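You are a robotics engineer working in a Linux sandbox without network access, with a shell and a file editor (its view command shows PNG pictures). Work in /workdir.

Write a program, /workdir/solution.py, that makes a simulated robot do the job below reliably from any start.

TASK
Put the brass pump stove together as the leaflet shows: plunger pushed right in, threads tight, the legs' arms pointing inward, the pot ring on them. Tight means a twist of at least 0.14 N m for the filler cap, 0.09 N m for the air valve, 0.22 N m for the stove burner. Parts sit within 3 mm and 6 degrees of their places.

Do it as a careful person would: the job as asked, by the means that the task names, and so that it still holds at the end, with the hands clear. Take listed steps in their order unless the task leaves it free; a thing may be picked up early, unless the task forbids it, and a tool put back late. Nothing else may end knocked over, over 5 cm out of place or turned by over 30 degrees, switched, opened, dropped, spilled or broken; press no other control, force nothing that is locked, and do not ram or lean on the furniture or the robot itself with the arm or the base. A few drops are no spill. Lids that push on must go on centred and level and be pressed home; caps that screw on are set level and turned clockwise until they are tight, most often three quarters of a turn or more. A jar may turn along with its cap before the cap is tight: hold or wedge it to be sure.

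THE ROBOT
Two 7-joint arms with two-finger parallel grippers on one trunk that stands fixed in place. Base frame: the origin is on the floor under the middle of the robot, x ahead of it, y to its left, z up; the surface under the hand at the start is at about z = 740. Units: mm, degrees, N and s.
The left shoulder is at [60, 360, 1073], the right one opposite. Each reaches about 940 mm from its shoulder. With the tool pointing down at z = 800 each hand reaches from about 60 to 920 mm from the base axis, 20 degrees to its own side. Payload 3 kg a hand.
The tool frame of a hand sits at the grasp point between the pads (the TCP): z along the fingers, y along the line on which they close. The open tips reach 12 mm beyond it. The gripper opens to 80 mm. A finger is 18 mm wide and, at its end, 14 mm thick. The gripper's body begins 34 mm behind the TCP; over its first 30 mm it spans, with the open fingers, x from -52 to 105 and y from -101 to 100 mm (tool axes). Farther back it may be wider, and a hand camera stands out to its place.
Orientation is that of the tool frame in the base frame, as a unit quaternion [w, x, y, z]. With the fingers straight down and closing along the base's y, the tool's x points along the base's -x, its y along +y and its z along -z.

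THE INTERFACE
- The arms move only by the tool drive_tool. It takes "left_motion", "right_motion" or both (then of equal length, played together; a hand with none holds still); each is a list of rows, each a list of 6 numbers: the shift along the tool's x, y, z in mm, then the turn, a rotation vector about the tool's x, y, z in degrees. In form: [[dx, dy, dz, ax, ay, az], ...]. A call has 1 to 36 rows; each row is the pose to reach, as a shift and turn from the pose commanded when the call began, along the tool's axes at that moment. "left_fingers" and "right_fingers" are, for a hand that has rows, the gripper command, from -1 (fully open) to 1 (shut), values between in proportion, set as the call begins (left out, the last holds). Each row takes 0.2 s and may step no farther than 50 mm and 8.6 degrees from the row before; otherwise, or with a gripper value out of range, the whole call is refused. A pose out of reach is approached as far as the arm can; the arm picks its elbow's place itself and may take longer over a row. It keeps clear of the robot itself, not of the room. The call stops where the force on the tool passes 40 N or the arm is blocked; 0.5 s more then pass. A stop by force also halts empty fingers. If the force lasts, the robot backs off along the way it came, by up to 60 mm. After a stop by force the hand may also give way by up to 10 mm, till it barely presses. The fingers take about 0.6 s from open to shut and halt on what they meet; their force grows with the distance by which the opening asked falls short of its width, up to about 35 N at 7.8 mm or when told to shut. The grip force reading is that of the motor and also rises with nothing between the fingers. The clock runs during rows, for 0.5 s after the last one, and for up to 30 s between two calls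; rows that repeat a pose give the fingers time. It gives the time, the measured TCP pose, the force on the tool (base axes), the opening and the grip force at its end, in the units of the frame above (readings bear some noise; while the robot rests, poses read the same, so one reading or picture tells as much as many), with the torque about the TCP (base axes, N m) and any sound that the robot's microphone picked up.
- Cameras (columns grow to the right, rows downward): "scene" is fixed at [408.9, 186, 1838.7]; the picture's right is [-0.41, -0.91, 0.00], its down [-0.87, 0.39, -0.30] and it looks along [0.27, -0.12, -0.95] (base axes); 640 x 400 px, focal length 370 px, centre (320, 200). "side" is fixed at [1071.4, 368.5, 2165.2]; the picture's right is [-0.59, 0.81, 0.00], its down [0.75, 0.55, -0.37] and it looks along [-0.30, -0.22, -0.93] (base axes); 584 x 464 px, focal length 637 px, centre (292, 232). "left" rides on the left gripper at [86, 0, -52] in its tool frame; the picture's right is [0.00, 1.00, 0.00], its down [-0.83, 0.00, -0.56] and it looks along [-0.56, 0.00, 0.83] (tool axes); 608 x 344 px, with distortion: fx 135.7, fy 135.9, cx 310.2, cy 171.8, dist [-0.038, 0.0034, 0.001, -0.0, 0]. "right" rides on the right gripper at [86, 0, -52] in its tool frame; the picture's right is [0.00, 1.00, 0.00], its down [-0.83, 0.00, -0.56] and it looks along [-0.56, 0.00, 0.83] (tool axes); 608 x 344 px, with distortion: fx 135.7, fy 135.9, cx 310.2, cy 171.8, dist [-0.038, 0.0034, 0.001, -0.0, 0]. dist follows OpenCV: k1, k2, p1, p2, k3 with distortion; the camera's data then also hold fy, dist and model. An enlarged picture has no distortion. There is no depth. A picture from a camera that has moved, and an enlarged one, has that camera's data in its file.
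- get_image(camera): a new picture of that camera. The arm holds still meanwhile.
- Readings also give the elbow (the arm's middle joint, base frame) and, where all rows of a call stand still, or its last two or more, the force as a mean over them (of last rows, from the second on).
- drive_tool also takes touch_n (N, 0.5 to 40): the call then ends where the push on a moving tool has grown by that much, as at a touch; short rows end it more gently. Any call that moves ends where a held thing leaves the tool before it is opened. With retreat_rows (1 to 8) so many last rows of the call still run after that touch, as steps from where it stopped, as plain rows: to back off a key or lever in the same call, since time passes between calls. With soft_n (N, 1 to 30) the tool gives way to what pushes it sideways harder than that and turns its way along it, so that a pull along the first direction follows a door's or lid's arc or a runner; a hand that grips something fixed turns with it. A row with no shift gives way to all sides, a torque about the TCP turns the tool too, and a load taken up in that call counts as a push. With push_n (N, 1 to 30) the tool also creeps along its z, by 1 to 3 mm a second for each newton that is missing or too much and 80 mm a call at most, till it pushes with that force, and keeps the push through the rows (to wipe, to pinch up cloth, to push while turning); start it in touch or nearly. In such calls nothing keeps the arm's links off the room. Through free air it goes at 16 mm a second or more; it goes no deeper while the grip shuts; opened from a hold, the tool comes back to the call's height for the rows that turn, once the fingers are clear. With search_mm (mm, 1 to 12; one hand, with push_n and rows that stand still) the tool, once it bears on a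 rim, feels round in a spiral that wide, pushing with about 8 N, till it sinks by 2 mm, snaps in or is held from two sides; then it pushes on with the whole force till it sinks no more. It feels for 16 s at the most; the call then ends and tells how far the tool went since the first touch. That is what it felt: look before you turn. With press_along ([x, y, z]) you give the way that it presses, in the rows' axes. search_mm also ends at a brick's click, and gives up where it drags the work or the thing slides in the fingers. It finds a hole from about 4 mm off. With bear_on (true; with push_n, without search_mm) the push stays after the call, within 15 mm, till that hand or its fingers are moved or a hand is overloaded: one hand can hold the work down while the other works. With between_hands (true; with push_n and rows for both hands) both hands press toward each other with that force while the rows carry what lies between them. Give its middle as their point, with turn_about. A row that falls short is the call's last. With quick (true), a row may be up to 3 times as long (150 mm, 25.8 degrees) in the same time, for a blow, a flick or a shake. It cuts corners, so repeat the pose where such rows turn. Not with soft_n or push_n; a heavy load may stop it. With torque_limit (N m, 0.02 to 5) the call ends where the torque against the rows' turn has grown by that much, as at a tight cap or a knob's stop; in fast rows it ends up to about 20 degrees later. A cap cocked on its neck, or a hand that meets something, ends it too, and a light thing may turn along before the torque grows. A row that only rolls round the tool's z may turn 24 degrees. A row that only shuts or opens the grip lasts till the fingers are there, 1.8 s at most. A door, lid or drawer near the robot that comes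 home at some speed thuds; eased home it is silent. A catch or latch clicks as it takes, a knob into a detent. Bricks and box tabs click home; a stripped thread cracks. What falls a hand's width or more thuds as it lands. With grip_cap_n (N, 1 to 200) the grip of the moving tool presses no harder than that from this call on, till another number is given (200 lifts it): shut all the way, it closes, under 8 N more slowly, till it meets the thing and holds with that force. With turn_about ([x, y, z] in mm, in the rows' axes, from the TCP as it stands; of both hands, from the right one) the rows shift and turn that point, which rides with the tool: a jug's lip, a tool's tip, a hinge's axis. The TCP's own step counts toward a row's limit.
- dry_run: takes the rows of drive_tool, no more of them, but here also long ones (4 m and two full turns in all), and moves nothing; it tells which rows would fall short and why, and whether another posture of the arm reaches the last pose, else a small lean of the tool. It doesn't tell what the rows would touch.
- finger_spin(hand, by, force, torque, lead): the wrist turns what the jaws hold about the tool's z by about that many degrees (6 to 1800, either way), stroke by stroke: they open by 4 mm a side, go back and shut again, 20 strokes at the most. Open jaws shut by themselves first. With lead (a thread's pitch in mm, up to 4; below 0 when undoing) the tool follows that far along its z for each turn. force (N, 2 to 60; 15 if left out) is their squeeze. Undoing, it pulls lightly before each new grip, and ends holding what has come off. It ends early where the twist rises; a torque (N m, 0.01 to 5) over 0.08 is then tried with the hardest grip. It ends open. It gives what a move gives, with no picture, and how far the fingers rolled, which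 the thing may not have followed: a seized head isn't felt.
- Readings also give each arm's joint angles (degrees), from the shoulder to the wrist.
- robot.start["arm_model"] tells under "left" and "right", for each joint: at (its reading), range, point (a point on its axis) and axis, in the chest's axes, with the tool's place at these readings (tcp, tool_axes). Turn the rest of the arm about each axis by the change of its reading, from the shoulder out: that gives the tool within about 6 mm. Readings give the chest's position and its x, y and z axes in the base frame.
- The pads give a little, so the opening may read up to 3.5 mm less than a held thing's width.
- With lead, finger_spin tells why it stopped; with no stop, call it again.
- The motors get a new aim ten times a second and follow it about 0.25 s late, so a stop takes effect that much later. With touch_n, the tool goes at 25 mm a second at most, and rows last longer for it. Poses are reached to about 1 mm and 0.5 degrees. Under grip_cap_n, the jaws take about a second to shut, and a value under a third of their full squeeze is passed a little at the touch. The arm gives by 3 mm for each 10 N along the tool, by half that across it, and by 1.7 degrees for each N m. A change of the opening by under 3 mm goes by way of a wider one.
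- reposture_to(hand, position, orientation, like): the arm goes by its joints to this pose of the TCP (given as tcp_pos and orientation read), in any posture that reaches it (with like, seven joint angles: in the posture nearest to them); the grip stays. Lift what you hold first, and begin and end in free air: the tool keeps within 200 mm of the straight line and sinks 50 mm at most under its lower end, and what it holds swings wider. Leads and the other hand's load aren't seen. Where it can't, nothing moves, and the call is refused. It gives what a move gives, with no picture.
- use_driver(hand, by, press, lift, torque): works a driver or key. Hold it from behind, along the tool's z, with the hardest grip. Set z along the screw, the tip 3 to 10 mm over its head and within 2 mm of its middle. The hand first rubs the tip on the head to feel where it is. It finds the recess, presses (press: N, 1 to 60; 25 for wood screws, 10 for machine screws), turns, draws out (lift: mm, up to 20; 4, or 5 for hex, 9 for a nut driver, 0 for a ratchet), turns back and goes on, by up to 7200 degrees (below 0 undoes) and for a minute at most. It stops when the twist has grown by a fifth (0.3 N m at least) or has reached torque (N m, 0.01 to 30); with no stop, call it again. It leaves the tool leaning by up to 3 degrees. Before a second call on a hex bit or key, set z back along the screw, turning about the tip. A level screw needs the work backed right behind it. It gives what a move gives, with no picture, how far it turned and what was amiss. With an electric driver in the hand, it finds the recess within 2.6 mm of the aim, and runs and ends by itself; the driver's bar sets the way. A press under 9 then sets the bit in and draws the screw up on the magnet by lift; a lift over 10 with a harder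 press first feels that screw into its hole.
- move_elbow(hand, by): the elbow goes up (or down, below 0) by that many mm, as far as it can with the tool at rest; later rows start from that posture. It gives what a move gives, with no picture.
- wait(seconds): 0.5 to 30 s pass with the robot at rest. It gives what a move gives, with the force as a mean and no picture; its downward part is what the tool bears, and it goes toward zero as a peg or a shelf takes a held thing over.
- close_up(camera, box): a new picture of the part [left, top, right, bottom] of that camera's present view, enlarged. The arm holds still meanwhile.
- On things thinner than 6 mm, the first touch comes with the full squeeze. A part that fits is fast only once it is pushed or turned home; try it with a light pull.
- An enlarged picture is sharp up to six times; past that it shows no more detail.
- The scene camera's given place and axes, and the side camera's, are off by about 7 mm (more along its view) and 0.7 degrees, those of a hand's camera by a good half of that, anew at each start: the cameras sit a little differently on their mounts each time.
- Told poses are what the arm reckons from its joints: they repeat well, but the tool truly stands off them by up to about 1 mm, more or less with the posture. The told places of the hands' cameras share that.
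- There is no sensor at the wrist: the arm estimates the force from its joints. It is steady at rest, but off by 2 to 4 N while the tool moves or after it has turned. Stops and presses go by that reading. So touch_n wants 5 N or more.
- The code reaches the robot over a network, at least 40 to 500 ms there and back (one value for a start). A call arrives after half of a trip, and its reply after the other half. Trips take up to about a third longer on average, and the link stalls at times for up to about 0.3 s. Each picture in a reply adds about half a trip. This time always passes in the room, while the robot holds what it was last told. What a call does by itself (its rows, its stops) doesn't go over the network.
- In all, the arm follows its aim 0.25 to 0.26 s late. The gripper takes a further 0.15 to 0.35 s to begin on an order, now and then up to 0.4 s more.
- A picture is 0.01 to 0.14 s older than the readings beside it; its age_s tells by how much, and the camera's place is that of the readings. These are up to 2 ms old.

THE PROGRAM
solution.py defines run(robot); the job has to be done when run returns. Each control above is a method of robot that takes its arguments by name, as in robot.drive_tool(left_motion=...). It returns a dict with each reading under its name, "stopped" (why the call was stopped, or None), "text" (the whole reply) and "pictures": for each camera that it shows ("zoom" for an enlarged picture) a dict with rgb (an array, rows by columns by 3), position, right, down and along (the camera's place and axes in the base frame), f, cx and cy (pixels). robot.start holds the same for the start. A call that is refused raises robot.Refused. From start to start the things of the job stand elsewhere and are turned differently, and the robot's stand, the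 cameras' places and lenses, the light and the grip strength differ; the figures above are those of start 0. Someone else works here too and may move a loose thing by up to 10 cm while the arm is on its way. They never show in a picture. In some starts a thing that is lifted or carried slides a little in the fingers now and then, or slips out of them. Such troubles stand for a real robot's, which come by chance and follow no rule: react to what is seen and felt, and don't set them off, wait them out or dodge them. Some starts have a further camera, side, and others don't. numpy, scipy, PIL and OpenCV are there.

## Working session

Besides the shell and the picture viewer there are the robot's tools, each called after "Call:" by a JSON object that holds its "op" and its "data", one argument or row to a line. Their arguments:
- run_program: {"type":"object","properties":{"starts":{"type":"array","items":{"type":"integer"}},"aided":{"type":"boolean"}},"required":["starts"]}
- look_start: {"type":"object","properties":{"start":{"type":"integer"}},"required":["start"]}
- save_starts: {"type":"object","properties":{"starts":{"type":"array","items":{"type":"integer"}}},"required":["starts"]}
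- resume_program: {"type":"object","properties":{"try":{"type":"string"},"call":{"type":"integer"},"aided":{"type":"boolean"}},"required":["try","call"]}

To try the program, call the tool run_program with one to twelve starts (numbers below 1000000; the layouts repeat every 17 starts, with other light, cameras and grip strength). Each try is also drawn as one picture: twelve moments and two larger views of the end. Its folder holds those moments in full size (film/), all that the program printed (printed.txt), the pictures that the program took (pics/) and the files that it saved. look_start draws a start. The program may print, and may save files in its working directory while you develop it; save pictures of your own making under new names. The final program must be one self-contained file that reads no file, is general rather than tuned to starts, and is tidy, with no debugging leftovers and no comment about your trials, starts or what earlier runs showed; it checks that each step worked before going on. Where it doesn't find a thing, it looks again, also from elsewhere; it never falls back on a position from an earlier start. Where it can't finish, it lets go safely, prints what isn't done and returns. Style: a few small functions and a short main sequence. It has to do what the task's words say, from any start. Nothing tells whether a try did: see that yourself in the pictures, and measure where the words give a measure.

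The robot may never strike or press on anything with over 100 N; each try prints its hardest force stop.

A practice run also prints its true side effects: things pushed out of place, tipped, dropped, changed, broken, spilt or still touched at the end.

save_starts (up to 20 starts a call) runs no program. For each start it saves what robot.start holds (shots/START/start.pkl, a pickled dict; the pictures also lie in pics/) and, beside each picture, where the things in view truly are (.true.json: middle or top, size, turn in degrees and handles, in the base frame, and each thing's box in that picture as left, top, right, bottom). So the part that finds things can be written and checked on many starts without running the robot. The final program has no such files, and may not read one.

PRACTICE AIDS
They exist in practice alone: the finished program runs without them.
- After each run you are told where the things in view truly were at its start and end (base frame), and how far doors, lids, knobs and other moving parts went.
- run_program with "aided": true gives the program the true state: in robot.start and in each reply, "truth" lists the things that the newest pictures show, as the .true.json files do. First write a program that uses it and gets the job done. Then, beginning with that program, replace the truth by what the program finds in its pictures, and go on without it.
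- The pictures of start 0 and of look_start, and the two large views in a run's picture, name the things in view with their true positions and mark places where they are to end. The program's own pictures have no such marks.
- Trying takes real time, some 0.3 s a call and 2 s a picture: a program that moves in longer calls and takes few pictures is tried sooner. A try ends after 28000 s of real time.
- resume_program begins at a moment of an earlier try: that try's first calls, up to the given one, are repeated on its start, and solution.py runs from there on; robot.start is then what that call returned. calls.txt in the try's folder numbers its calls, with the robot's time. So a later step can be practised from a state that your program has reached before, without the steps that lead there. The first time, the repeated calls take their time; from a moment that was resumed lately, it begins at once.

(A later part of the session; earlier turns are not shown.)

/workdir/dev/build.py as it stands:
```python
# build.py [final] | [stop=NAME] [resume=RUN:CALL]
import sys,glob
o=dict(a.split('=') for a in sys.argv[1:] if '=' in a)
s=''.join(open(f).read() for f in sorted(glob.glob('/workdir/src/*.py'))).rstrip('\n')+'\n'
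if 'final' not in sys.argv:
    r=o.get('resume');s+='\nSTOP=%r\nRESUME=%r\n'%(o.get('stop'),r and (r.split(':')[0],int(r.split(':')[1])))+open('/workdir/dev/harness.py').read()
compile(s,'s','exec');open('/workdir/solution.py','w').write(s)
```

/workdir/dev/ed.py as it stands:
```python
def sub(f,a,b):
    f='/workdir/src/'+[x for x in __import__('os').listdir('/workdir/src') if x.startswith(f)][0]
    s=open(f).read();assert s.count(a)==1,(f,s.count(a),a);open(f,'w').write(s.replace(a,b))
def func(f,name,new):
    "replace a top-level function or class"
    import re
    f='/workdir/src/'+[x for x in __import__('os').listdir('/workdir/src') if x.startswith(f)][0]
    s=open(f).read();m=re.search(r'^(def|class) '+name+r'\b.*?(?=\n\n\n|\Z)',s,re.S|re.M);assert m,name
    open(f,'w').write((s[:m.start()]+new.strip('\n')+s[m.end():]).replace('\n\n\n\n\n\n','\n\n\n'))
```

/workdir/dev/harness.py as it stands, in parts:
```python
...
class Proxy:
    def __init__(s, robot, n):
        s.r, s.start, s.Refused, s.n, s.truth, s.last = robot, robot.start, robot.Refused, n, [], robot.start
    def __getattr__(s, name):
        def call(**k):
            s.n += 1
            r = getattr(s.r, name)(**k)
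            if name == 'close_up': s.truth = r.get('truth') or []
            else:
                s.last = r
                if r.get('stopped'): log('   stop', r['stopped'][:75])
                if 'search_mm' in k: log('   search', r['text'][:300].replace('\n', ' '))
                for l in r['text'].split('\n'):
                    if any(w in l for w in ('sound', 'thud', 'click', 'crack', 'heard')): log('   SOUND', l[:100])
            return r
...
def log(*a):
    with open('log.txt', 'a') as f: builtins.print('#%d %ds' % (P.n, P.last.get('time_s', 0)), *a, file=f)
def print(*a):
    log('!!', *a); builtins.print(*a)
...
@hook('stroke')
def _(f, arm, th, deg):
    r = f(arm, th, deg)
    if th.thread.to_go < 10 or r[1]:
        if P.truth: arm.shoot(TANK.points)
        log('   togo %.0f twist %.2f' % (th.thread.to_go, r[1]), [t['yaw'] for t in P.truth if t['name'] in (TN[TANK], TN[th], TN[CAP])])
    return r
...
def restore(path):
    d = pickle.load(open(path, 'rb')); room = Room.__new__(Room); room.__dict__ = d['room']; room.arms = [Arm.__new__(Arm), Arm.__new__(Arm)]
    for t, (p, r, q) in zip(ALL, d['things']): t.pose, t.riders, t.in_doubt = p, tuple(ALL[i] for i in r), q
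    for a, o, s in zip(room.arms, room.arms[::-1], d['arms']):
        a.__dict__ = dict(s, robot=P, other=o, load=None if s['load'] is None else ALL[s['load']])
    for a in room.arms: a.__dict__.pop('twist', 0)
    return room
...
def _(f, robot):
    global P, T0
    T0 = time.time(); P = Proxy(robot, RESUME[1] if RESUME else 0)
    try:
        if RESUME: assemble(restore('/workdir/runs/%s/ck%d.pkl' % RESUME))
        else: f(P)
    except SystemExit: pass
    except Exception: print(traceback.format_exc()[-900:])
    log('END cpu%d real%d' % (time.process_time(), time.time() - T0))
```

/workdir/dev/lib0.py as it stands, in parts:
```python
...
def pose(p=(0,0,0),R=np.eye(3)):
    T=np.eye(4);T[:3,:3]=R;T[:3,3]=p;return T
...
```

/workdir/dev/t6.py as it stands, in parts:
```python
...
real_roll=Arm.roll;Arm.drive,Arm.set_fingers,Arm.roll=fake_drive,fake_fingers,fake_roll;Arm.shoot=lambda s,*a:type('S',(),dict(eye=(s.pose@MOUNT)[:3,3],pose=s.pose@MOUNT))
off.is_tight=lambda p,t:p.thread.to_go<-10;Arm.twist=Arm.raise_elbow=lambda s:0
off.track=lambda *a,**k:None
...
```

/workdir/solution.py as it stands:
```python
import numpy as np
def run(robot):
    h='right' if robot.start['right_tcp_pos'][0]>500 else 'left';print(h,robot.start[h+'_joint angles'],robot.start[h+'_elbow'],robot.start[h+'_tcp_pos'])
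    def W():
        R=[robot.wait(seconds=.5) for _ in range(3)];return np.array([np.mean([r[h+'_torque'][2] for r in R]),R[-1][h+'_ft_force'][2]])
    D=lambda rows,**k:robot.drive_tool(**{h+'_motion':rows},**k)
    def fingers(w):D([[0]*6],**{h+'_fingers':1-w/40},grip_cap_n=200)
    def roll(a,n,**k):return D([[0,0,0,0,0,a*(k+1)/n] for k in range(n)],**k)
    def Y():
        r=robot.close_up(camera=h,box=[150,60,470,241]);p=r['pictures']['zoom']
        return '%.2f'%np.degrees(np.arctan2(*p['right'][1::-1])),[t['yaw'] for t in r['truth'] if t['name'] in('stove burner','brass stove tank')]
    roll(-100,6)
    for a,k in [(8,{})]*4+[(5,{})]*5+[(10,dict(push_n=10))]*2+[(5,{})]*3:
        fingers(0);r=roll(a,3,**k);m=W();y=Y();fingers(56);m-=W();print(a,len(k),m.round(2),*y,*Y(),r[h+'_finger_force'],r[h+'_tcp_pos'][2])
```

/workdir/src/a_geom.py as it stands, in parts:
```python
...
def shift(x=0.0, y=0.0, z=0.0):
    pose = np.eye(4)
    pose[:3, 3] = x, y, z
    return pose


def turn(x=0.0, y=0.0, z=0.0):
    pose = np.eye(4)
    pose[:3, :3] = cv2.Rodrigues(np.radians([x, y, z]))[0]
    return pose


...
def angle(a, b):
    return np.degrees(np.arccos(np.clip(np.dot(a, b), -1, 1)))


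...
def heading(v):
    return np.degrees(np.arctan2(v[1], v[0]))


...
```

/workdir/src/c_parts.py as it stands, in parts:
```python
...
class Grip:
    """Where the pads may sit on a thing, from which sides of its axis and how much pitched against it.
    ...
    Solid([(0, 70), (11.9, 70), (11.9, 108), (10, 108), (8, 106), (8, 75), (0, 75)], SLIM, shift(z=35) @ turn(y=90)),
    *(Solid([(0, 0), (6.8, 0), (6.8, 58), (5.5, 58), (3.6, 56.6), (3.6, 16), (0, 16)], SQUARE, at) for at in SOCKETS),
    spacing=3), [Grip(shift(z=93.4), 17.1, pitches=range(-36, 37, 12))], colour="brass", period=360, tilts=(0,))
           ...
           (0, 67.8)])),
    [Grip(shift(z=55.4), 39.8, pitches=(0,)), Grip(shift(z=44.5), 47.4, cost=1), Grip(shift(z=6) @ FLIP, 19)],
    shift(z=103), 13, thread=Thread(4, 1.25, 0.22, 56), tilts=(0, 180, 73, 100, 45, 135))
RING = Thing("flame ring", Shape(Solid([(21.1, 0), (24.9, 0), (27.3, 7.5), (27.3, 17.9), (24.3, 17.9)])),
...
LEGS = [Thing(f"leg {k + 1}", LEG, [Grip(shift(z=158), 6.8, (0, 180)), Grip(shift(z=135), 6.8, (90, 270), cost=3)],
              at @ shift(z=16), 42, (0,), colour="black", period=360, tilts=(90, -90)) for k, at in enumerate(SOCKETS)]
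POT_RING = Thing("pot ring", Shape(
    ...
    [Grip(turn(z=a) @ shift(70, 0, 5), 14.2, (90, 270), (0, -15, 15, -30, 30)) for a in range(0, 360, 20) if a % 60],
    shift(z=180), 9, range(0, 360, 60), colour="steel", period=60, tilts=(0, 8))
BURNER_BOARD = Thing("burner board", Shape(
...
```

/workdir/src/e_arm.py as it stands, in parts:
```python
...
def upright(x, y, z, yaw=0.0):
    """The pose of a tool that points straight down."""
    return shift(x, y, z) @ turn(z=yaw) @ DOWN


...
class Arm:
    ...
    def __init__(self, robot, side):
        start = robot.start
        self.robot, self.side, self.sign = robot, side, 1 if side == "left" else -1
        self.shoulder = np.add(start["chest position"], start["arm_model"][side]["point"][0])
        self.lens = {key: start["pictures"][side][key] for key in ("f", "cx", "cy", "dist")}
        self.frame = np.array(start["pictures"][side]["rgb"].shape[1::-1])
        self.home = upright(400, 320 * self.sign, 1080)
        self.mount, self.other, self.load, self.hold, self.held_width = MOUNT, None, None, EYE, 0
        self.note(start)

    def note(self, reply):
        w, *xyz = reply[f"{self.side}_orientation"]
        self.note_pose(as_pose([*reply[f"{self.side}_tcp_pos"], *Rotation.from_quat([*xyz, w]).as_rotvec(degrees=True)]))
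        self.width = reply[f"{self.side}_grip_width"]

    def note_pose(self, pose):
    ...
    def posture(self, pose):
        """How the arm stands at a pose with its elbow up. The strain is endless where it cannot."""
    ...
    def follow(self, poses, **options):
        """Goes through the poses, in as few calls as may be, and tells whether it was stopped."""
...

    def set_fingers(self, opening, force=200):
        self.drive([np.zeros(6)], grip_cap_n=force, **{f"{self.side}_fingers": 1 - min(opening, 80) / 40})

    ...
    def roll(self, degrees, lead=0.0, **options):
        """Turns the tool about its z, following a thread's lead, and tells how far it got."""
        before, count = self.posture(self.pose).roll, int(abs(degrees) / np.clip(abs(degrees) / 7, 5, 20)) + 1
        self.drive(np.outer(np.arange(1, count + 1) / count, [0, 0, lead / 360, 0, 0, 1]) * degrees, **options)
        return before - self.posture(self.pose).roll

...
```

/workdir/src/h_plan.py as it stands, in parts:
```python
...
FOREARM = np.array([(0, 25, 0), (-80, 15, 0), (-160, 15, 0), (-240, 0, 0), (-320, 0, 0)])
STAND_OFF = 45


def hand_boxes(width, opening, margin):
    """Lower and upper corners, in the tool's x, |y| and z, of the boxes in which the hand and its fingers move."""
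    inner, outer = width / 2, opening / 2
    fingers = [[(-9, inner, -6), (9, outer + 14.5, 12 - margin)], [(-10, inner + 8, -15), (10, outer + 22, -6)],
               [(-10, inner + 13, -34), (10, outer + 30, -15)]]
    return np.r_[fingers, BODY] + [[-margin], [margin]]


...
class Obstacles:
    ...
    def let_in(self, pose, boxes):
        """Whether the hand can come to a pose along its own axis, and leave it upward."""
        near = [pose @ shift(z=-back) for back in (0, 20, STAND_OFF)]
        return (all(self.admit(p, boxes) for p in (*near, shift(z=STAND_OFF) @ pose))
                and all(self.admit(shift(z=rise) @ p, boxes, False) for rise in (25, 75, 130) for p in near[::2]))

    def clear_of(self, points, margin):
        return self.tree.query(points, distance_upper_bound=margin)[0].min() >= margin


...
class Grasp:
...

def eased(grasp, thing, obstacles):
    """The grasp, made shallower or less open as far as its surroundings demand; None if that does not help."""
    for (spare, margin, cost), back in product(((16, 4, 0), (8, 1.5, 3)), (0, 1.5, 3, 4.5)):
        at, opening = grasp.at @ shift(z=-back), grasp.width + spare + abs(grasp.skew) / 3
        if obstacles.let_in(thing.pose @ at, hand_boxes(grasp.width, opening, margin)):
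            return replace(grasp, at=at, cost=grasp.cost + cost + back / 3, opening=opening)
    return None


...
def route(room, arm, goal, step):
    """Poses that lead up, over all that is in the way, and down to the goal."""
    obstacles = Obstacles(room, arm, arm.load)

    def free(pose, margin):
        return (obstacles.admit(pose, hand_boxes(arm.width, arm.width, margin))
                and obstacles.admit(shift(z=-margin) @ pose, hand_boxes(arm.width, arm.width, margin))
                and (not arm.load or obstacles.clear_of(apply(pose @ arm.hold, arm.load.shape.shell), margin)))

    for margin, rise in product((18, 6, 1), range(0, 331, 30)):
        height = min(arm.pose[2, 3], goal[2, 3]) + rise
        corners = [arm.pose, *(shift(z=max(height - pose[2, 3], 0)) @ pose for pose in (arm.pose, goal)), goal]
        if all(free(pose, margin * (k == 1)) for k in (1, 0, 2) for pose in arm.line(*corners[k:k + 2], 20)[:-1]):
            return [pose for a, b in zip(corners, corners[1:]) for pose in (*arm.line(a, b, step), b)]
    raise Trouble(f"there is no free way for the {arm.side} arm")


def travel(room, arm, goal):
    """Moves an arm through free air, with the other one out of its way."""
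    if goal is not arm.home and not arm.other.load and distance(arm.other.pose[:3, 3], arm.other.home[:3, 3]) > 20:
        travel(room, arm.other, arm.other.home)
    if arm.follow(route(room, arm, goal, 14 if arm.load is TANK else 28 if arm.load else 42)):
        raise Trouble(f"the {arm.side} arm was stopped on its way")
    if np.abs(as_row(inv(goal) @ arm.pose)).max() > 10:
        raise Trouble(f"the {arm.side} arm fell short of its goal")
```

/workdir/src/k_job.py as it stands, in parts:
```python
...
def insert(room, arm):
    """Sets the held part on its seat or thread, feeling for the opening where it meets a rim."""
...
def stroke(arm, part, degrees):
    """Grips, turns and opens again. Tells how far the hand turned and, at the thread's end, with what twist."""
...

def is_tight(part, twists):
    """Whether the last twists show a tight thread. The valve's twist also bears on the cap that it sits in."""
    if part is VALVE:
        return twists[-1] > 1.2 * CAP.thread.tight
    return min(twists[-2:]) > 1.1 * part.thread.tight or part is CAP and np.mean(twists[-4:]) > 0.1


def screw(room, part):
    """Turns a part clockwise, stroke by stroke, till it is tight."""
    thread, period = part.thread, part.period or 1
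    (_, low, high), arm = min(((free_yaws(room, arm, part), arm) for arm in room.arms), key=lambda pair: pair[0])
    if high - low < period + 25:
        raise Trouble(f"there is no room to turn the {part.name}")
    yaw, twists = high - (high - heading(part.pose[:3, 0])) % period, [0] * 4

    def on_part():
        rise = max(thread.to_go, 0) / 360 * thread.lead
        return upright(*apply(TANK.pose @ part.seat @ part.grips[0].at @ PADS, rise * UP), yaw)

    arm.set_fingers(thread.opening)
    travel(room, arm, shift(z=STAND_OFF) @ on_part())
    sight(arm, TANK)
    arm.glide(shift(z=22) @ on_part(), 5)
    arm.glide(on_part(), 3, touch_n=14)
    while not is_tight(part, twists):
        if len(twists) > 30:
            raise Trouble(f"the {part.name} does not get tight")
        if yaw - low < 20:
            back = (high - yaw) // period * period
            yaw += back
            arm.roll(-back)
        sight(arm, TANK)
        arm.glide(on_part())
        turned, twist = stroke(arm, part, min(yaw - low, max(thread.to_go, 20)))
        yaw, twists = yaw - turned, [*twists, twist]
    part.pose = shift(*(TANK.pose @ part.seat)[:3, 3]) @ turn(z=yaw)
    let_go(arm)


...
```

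```bash
cd /workdir; cat > /tmp/e7.py <<'EOF'
import sys;sys.path.insert(0,'/workdir/dev')
from ed import *
sub('c','(3.6, 56.6), (3.6, 16), (0, 16)','(3.6, 56.6), (3.6, 24), (0, 24)');sub('c','at @ shift(z=16), 42,','at @ shift(z=24), 34,');sub('c','shift(z=180), 9,','shift(z=188), 9,')
sub('c','[Grip(shift(z=55.4), 39.8, pitches=(0,)), Grip(shift(z=44.5), 47.4, cost=1),','[Grip(shift(z=44.5), 47.4, cost=1), Grip(shift(z=55.4), 39.8, pitches=(0,)),');sub('c','0.22, 56)','0.22, 58)')
sub('e','upright(400, 320 * self.sign, 1080)','upright(570, 350 * self.sign, 1120)')
sub('e','''        self.width = reply[f"{self.side}_grip_width"]
''','''        self.width, self.elbow = reply[f"{self.side}_grip_width"], reply[f"{self.side}_elbow"]
''')
sub('e','''    def set_fingers(self''','''    def raise_elbow(self):
        """Brings an elbow that has drifted sideways back up, where it is clear of the walls."""
        sideways = turn(z=self.posture(self.pose).swing)[:3, 1] @ (self.elbow - self.shoulder)
        if abs(sideways) > 50:
            self.note(self.robot.move_elbow(hand=self.side, by=200))

    def set_fingers(self''')
sub('h','''    if arm.follow(route(''','''    arm.raise_elbow()
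    if arm.follow(route(''')
sub('h','for rise in (25, 75, 130) for p','for rise in range(20, 171, 30) for p')
sub('h','product((18, 6, 1), range','product((18, 6, 1, -3), range')
sub('h','free(pose, margin * (k == 1))','free(pose, margin if k == 1 else min(margin, 0))')
sub('h','distance_upper_bound=margin)[0].min() >= margin','distance_upper_bound=abs(margin))[0].min() >= margin')
sub('h','''STAND_OFF = 45
''','''STAND_OFF = 45
EASINGS = sorted((cost + back / 2, spare, margin, back) for back in (0, 1.5, 3, 4.5)
                 for cost, spare, margin in ((0, 16, 9), (1, 16, 4), (4, 8, 1.5)))
''')
sub('h','for (spare, margin, cost), back in product(((16, 4, 0), (8, 1.5, 3)), (0, 1.5, 3, 4.5)):','for cost, spare, margin, back in EASINGS:')
func('h','eased','''def eased(grasp, thing, obstacles):
    """The grasp, made shallower or less open as far as its surroundings demand; None if that does not help."""
    for cost, spare, margin, back in EASINGS:
        at, opening = grasp.at @ shift(z=-back), grasp.width + spare + abs(grasp.skew) / 3
        if obstacles.let_in(thing.pose @ at, hand_boxes(grasp.width, opening, margin)):
            return replace(grasp, at=at, cost=grasp.cost + cost, opening=opening)
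    return None''')
func('k','stroke','''def stroke(arm, part, degrees, bear_down):
    """Grips, turns and opens again. Tells how far the hand turned and, at the thread's end, with what twist."""
    thread, final = part.thread, part.thread.to_go < 5
    arm.set_fingers(0, 22 if part is VALVE else 200)
    turned = arm.roll(degrees, thread.lead, **({"push_n": 8} if bear_down else {}))
    thread.to_go -= turned
    # Only a tight valve pries the fingers apart.
    felt = arm.width > part.grips[0].width + 1.5 if part is VALVE else final
    held = felt and arm.twist()
    arm.set_fingers(thread.opening)
    return turned, felt and held - arm.twist()''')
func('k','is_tight','''def is_tight(part, twists):
    """Whether the last twists show a tight thread. One alone is too noisy for that, unless it pried the fingers."""
    return (twists[-1] if part is VALVE else np.median(twists[-5:])) > part.thread.tight''')
sub('k','''        turned, twist = stroke(arm, part, min(yaw - low, max(thread.to_go, 20)))''','''        turns_along = angle(TANK.pose[:3, 0], stood[:3, 0]) > 3
        turned, twist = stroke(arm, part, min(yaw - low, max(thread.to_go, 18)), turns_along)''')
sub('k','''    yaw, twists = high - (high - heading(part.pose[:3, 0])) % period, [0] * 4''','''    yaw, twists, stood = high - (high - heading(part.pose[:3, 0])) % period, [0] * 5, TANK.pose''')
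sub('k','len(twists) > 30','len(twists) > 40')
f='/workdir/dev/harness.py';s=open(f).read()
s=s.replace("log('   search', r['text'][:300].replace('\\n', ' '))","log('   search', [l[:90] for l in r['text'].split('\\n') if 'first touch' in l])")
s=s.replace("                s.last = r\n","                s.last = r\n                builtins.print(s.n, name, *[np.round(r[h + x]).astype(int) for h in ('left', 'right') for x in ('_tcp_pos', '_joint angles', '_elbow')], file=open('trace.txt', 'a'))\n")
open(f,'w').write(s)
EOF
python /tmp/e7.py; sed -i "s/    for a in room.arms: a.__dict__.pop('twist', 0)/    for a in room.arms: a.note(P.start); a.home = upright(570, 350 * a.sign, 1120)/" dev/harness.py; python dev/build.py resume=023_start1:317
```

```text
(no output)
```

Call:
{"op": "resume_program", "data": {
  "try": "023_start1",
  "call": 317,
  "aided": true
}}

```text
start 1: the program ran to its end; ended at 569 s after 26 calls; force stops 0; side effects: none; picture: runs/025_start1/film.png
truly, at the start (base frame, mm): brass stove tank middle [776.0, 99.0, 798.0], turned -108.0 degrees; pump plunger middle [661.0, -214.0, 773.0], turned -173.0 degrees; spirit dish middle [645.0, 367.0, 758.0], turned 142.0 degrees; flame ring middle [742.0, -172.0, 761.0], turned 92.0 degrees; flame spreader middle [827.0, -113.0, 760.0], turned -28.0 degrees; stove leg middle [831.0, -168.0, 838.0], turned 7.0 degrees; stove leg middle [838.0, -228.0, 838.0], turned 7.0 degrees; stove leg middle [845.0, -288.0, 838.0], turned 7.0 degrees; pot ring middle [777.0, 392.0, 768.0], turned -99.0 degrees; filler cap middle [572.0, 357.0, 751.0], turned 50.0 degrees; air valve middle [754.0, 504.0, 766.0], turned -10.0 degrees; stove burner middle [644.0, -312.0, 786.0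], turned 111.0 degrees; burner board middle [754.0, -198.0, 761.0], turned -83.0 degrees; grate board middle [732.0, 399.0, 752.0], turned -99.0 degrees
truly, at the end (base frame, mm): brass stove tank middle [658.0, 55.0, 798.0], turned -91.0 degrees; pump plunger middle [656.0, -22.0, 775.0], turned 179.0 degrees; spirit dish middle [657.0, 61.0, 846.0], turned 141.0 degrees; flame ring middle [742.0, -172.0, 761.0], turned 92.0 degrees; flame spreader middle [827.0, -113.0, 760.0], turned -28.0 degrees; stove leg middle [831.0, -168.0, 838.0], turned 7.0 degrees; stove leg middle [838.0, -228.0, 838.0], turned 7.0 degrees; stove leg middle [845.0, -288.0, 838.0], turned 7.0 degrees; pot ring middle [777.0, 392.0, 768.0], turned -99.0 degrees; filler cap middle [610.0, 90.0, 830.0], turned 20.0 degrees; air valve middle [610.0, 90.0, 847.0], turned -31.0 degrees; stove burner middle [658.0, 61.0, 882.0], turned 170.0 degrees; burner board middle [754.0, -198.0, 761.0], turned -83.0 degrees; grate board middle [732.0, 399.0, 752.0], turned -99.0 degrees
^^^^^^^^^^^^^^^^^^^^^^^^^^^^^^^^^^^^^^^^^^^^
  File "solution.py", line 1593, in assemble
    done = persist(room, fit_part, part)
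  File "solution.py", line 1661, in <lambda>
    h = lambda *a, **k: g(f, *a, **k)
                        ~^^^^^^^^^^^^
  File "solution.py", line 1701, in _
    return f(room, step, th)
  File "solution.py", line 1577, in persist
    step(room, thing)
    ~~~~^^^^^^^^^^^^^
  File "solution.py", line 1548, in fit_part
    screw(room, part)
    ~~~~~^^^^^^^^^^^^
  File "solution.py", line 1516, in screw
    turned, twist = stroke(arm, part, min(yaw - low, max(thread.to_go, 18)), turns_along)
                    ~~~~~~^^^^^^^^^^^^^^^^^^^^^^^^^^^^^^^^^^^^^^^^^^^^^^^^^^^^^^^^^^^^^^^
  File "solution.py", line 1661, in <lambda>
    h = lambda *a, **k: g(f, *a, **k)
                        ~^^^^^^^^^^^^
TypeError: _() takes 4 positional arguments but 5 were given
```

```bash
cd /workdir; python dev/lg.py '025*'; grep -B1 move_elbow runs/025*/trace.txt | grep -v '^--' | sed 's/  */ /g' | head -12; grep -c move_elbow runs/025*/trace.txt
```

```text
== 025_start1
#317 519s BURNER; take burner R^0; low4.9; seat[4.7 0.9 0.6]
  #343 !! ^^^^^^^^^^^^^^^^^^^^^^^^^^^^^^^^^^^^^^^^^^^^
  File "solution.py", line 1593, in assemble
    done = persist(room, fit_part, part)
  File "solution.py", line 1661, in <lambda>
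    h = lambda *a, **k: g(f, *a, **k)
                        ~^^^^^^^^^^^^
  File "solution.py", line 1701, in _
    return f(room, step, th)
  File "solution.py", line 1577, in persist
    step(room, thing)
    ~~~~^^^^^^^^^^^^^
  File "solution.py", line 1548, in fit_part
    screw(room, part)
    ~~~~~^^^^^^^^^^^^
  File "solution.py", line 1516, in screw
    turned, twist = stroke(arm, part, min(yaw - low, max(thread.to_go, 18)), turns_along)
                    ~~~~~~^^^^^^^^^^^^^^^^^^^^^^^^^^^^^^^^^^^^^^^^^^^^^^^^^^^^^^^^^^^^^^^
  File "solution.py", line 1661, in <lambda>
    h = lambda *a, **k: g(f, *a, **k)
                        ~^^^^^^^^^^^^
TypeError: _() takes 4 positional arguments but 5 were given

#343 568s END CPU5 REAL39
318 drive_tool [657 60 898] [ -1 37 32 98 -24 52 10] [ 306 321 1284] [ 399 -319 1080] [ 6 -38 0 153 0 65 6] [ -69 -374 1373]
319 move_elbow [657 60 898] [ 4 35 26 99 -19 51 7] [ 300 308 1288] [ 399 -319 1080] [ 6 -38 0 153 0 65 6] [ -69 -374 1373]
1
```

```bash
cd /workdir; sed -i 's/def _(f, arm, th, deg):/def _(f, arm, th, *a):/; s/r = f(arm, th, deg)/r = f(arm, th, *a)/; s/print(traceback.format_exc()\[-900:\])/print("CRASH", repr(sys.exc_info()[1]), [(x.name, x.lineno) for x in traceback.extract_tb(sys.exc_info()[2]) if x.name not in ("_", "<lambda>")][-5:])/' dev/harness.py; python dev/build.py resume=023_start1:317
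```

```text
(no output)
```

Call:
{"op": "resume_program", "data": {
  "try": "023_start1",
  "call": 317,
  "aided": true
}}

```text
start 1: the program ran to its end; ended at 953 s after 251 calls; force stops 0; side effects: none; picture: runs/026_start1/film.png
truly, at the start (base frame, mm): brass stove tank middle [776.0, 99.0, 798.0], turned -108.0 degrees; pump plunger middle [661.0, -214.0, 773.0], turned -173.0 degrees; spirit dish middle [645.0, 367.0, 758.0], turned 142.0 degrees; flame ring middle [742.0, -172.0, 761.0], turned 92.0 degrees; flame spreader middle [827.0, -113.0, 760.0], turned -28.0 degrees; stove leg middle [831.0, -168.0, 838.0], turned 7.0 degrees; stove leg middle [838.0, -228.0, 838.0], turned 7.0 degrees; stove leg middle [845.0, -288.0, 838.0], turned 7.0 degrees; pot ring middle [777.0, 392.0, 768.0], turned -99.0 degrees; filler cap middle [572.0, 357.0, 751.0], turned 50.0 degrees; air valve middle [754.0, 504.0, 766.0], turned -10.0 degrees; stove burner middle [644.0, -312.0, 786.0], turned 111.0 degrees; burner board middle [754.0, -198.0, 761.0], turned -83.0 degrees; grate board middle [732.0, 399.0, 752.0], turned -99.0 degrees
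truly, at the end (base frame, mm): brass stove tank middle [657.0, 54.0, 798.0], turned -96.0 degrees; pump plunger middle [649.0, -24.0, 775.0], turned 173.0 degrees; spirit dish middle [657.0, 59.0, 846.0], turned 136.0 degrees; flame ring middle [658.0, 59.0, 898.0], turned 131.0 degrees; flame spreader middle [658.0, 59.0, 911.0], turned 116.0 degrees; stove leg middle [710.0, 21.0, 850.0], turned -36.0 degrees; stove leg middle [665.0, 125.0, 850.0], turned 84.0 degrees; stove leg middle [599.0, 33.0, 850.0], turned -156.0 degrees; pot ring middle [658.0, 59.0, 935.0], turned 144.0 degrees; filler cap middle [612.0, 93.0, 830.0], turned 15.0 degrees; air valve middle [612.0, 93.0, 847.0], turned -36.0 degrees; stove burner middle [658.0, 60.0, 877.0], turned 137.0 degrees; grate board middle [732.0, 399.0, 752.0], turned -99.0 degrees; burner board middle [754.0, -198.0, 761.0], turned -83.0 degrees
Trouble: no hand can get at the pot ring.
```

```bash
cd /workdir; python dev/lg.py '026*'; grep -B1 move_elbow runs/026*/trace.txt | grep -v '^--' | sed 's/  */ /g' | tail -6; grep -c move_elbow runs/026*/trace.txt
```

```text
== 026_start1
#317 519s BURNER; take burner R^0; low5.0; seat[5.1 0.6 0.4]; togo 0 twist 0.00 [-91.0, 20.0, 170.0]; togo -17 twist 0.15 [-91.0, 20.0, 152.0]; togo -34 twist 0.25 [-91.0, 20.0, 143.0]; togo -52 twist 0.20 [-93.0, 18.0, 141.0]; togo -70 twist 0.10 [-94.0, 17.0, 139.0]; togo -86 twist 0.27 [-96.0, 15.0, 137.0]; togo -104 twist 0.46 [-96.0, 15.0, 136.0]; seat[0.4 0.2 0.3]
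#453 709s RING; take ring R^0; low-0.1; seat[-0.4 0.5 0.6]
#469 740s SPREADER; take spreader R^24
  #472 sight spreader sh 0.53/0.53 d [0.5 -0.7 0] [0 0 -0.3] ERR[0.4 -1.9 0.5] tilt 0/0; low-0.7; seat[-0.6 0.8 0.2]
#485 777s LEG 1; take leg 1 R^14; low-0.3
  #502 check_seat leg 1 sh 0.59/0.62 d [-0.4 -0.5 0.3] [0 -0.2 -0.1] ERR[2.2 -2.6 0.3] tilt 0/1 yaw0.0; seat[0 1.3 0.4]
#502 812s LEG 2; take leg 2 R^14; low-0.1; seat[-0.3 1. 0.5]
#519 847s LEG 3; take leg 3 R^8; low0.2
  #536 check_seat leg 3 sh 0.59/0.59 d [0.4 -0.8 0.2] [-1.1 0.2 0] ERR[-1. -2.2 0.7] tilt 1/2 yaw0.1; seat[0.4 1.7 0.9]
#536 884s POT RING
  #536 !! Trouble: no hand can get at the pot ring.; take pot ring L^0; low1.5; seat[0.7 0.7 0.5]
#568 952s END CPU29 REAL421
503 drive_tool [ 569 350 1119] [-17 -9 17 121 3 67 -1] [ 94 345 1397] [723 11 966] [ 55 48 -36 72 17 62 59] [ 259 -158 1235]
504 move_elbow [ 569 350 1119] [-17 -9 17 121 3 67 -1] [ 94 345 1397] [723 11 966] [ 38 43 -10 73 -5 61 69] [ 284 -201 1250]
538 drive_tool [ 569 350 1119] [-17 -9 17 121 3 67 -1] [ 94 345 1397] [ 583 25 1015] [ 6 28 36 93 -16 70 -158] [ 261 -290 1321]
539 move_elbow [ 569 350 1119] [-17 -9 17 121 3 67 -1] [ 94 345 1397] [ 583 25 1015] [ 16 25 23 93 -9 69 -162] [ 246 -271 1326]
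563 drive_tool [708 108 978] [ 0 34 26 88 -16 63 -17] [ 297 322 1294] [ 570 -350 1121] [ -1 -8 2 120 0 68 1] [ 97 -358 1398]
566 move_elbow [708 108 978] [ 12 32 12 88 -7 62 -22] [ 287 296 1299] [ 570 -350 1121] [ -1 -8 2 120 0 68 1] [ 97 -358 1398]
5
```

```bash
cd /workdir; for r in 012 013 014 015; do echo == $r; grep -v "^move" runs/${r}_start6/printed.txt | sed 's/  */ /g' | cut -c1-100 | tail -14; done
```

```text
== 012
7 [0.26 0.27 0.21] 0.25 [-2.9, 0.1, 2.8] -46.0 -139.0 174.5
8 [0.36 0.35 0.34] 0.35 [-3.1, 0.5, 2.5] -46.0 -139.0 169.3
9 [0.23 0.3 0.31] 0.28 [-1.8, 1.4, 2.1] -46.0 -139.0 164.5
10 [0.25 0.24 0.23] 0.24 [-5.2, 3.1, 2.8] -46.0 -139.0 159.2
11 [0.16 0.17 0.17] 0.17 [0.4, 2.9, 2.7] -46.0 -139.0 154.2
12 [ 0.06 0.01 -0.01] 0.02 [-4.5, 5.8, 3.0] -45.0 -139.0 149.1
13 [0.4 0.44 0.36] 0.4 [-0.1, 3.4, 2.4] -46.0 -139.0 144.5
14 [0.26 0.28 0.24] 0.26 [-4.2, 5.5, 3.6] -46.0 -139.0 139.5
15 [0.31 0.32 0.34] 0.32 [-1.2, 3.2, 0.8] -46.0 -139.0 134.6
16 [0.39 0.37 0.39] 0.38 [-1.0, 2.9, 2.0] -46.0 -139.0 129.2
17 [0.14 0.15 0.13] 0.14 [0.3, 2.3, 1.7] -46.0 -139.0 124.5
18 [0.41 0.4 0.36] 0.39 [-0.7, 2.1, 2.1] -46.0 -139.0 119.3
19 [0.17 0.2 0.14] 0.17 [-0.4, -6.6, 0.2] -48.0 -141.0 115.7
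open [0.12 0.14 0.13] 0.13 [-1.4, 0.8, 0.4] -48.0 -141.0 115.7
== 013
grip 146.4 [599.9, 222.8, 765.8] F [2.3, -4.0, -0.2] M [0.5, 0.26, -0.12] w 3.4 24.2 
pre M-0.14 [3.2, -4.6, -4.5] w 3.4 z 870.8 [810.0, 73.0, 859.0] -120.0 1 tank -139.0 q7 78.8
touch M0.09 [-0.4, 0.1, 1.6] w 3.4 z 862.4 [810.0, 73.0, 850.0] -120.0 0 tank -139.0 q7 78.7
stopped in row 10 (left hand): the torque grew by the amount asked; the commanded pose is now the me
turn M0.18 [-3.4, 3.0, 2.2] w 3.4 z 862.1 [810.0, 73.0, 850.0] 143.0 0 tank -139.0 q7 -14.9
real 29.499481439590454
== 014
turn M0.20 [-4.0, 4.5, 4.3] w 3.4 z 861.6 [810.0, 73.0, 849.0] 143.0 0 tank -139.0 q7 -189.7
open M0.27 [-4.0, 5.8, 4.4] w 36.3 z 861.7 [810.0, 73.0, 849.0] 143.0 0 tank -139.0 q7 -189.7
0.15/3.4 0.08/3.4 0.14/3.4 0.14/3.4 0.26/3.4 0.18/3.4 0.21/3.4 0.35/3.4 0.27/3.4
turn M0.25 [-4.6, 4.5, 1.4] w 3.4 z 861.2 [810.0, 73.0, 848.0] -37.0 0 tank -139.0 q7 -189.6
open M0.26 [-4.7, 6.4, 3.2] w 36.3 z 862.4 [810.0, 73.0, 848.0] -37.0 0 tank -139.0 q7 -189.6
0.04/3.4 0.17/3.4 0.19/3.4 0.03/3.4 -0.02/3.4 0.23/3.4 0.12/3.4 -0.01/3.4 0.11/3.4
turn M0.10 [-4.2, 5.1, 3.0] w 3.4 z 861.6 [810.0, 73.0, 848.0] 143.0 0 tank -139.0 q7 -189.7
open M0.13 [-3.9, 5.2, 4.0] w 36.3 z 861.6 [810.0, 73.0, 848.0] 143.0 0 tank -139.0 q7 -189.7
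0.07/3.4 0.13/3.4 0.14/3.4 0.02/3.4 0.17/3.4 0.13/3.4 0.08/3.4 0.18/3.4 0.16/3.4
turn M0.15 [-6.0, 4.8, 0.8] w 3.4 z 861.5 [810.0, 73.0, 847.0] -37.0 0 tank -139.0 q7 -189.6
open M0.16 [-4.3, 5.2, 3.8] w 36.3 z 862.1 [810.0, 73.0, 847.0] -37.0 0 tank -139.0 q7 -189.7
0.04/3.4 0.02/3.4 0.15/3.4 0.23/3.4 0.61/6.1 0.81/13.0 0.77/16.6 0.95/18.3 0.81/18.3
turn M0.83 [-2.1, 2.5, 5.0] w 18.3 z 861.9 [810.0, 72.0, 847.0] -177.0 0 tank 171.0 q7 -188.3
real 116.36849403381348
== 015
open M0.22 [-5.6, 6.9, 5.4] w 52.5 z 906.7 [725.0, 1.0, 881.0] 160.0 0 tank -140.0 q7 -158.8
turn M0.31 [-2.8, 8.0, 9.0] w 39.1 z 906.5 [725.0, 1.0, 880.0] -101.0 0 tank -140.0 q7 -158.8
open M0.30 [-4.1, 7.1, 5.7] w 52.1 z 906.1 [725.0, 1.0, 880.0] -101.0 0 tank -140.0 q7 -158.2
turn M0.15 [0.6, 7.0, 6.9] w 39.5 z 905.5 [725.0, 1.0, 879.0] -1.0 0 tank -140.0 q7 -158.8
open M0.12 [-4.2, 7.1, 5.4] w 52.5 z 905.6 [725.0, 1.0, 879.0] -1.0 0 tank -140.0 q7 -159.0
turn M0.21 [-2.5, 8.0, 5.6] w 39.3 z 904.3 [725.0, 1.0, 878.0] 98.0 0 tank -140.0 q7 -159.0
open M0.28 [-4.0, 6.2, 5.9] w 52.3 z 904.3 [725.0, 1.0, 878.0] 98.0 0 tank -140.0 q7 -158.9
turn M0.24 [0.5, 5.8, 6.2] w 39.3 z 903.1 [725.0, 1.0, 877.0] -162.0 0 tank -140.0 q7 -159.0
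open M0.20 [-4.8, 7.1, 6.9] w 52.3 z 903.1 [725.0, 1.0, 877.0] -162.0 0 tank -140.0 q7 -159.2
turn M0.51 [-2.2, 8.1, 5.4] w 39.3 z 902.4 [726.0, 1.0, 877.0] 18.0 0 tank -155.0 q7 -158.2
open M0.16 [-5.3, 6.1, 5.6] w 52.3 z 902.5 [726.0, 1.0, 877.0] 18.0 0 tank -155.0 q7 -158.6
turn M0.51 [-4.7, 2.5, 6.2] w 39.1 z 902.5 [715.0, 1.0, 877.0] -29.0 0 tank 161.0 q7 -158.6
open M0.20 [-4.9, 6.2, 5.7] w 52.1 z 901.4 [715.0, 1.0, 877.0] -29.0 0 tank 161.0 q7 -158.7
real 156.33293867111206
```

```bash
cd /workdir; wc -l src/*.py dev/*
```

```text
    87 src/a_geom.py
    96 src/b_shape.py
   127 src/c_parts.py
   160 src/d_vision.py
   165 src/e_arm.py
    54 src/f_calib.py
   163 src/g_find.py
   174 src/h_plan.py
   142 src/i_look.py
   246 src/j_handle.py
   191 src/k_job.py
    71 dev/ba.py
     7 dev/build.py
    18 dev/e1.py
    21 dev/e2.py
    31 dev/e3.py
    17 dev/e4.py
    27 dev/e5.py
    12 dev/e6.py
    11 dev/e7.py
     9 dev/ed.py
    52 dev/fitm.py
    54 dev/fitpad.py
    19 dev/fittank.py
   113 dev/harness.py
    25 dev/lg.py
    64 dev/lib0.py
    52 dev/models.py
    54 dev/off.py
    15 dev/rect.py
    10 dev/t1.py
    12 dev/t2.py
     3 dev/t3.py
     3 dev/t4.py
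    15 dev/t5.py
    70 dev/t6.py
     1 dev/t6all.sh
    27 dev/why.py
  2418 total
```

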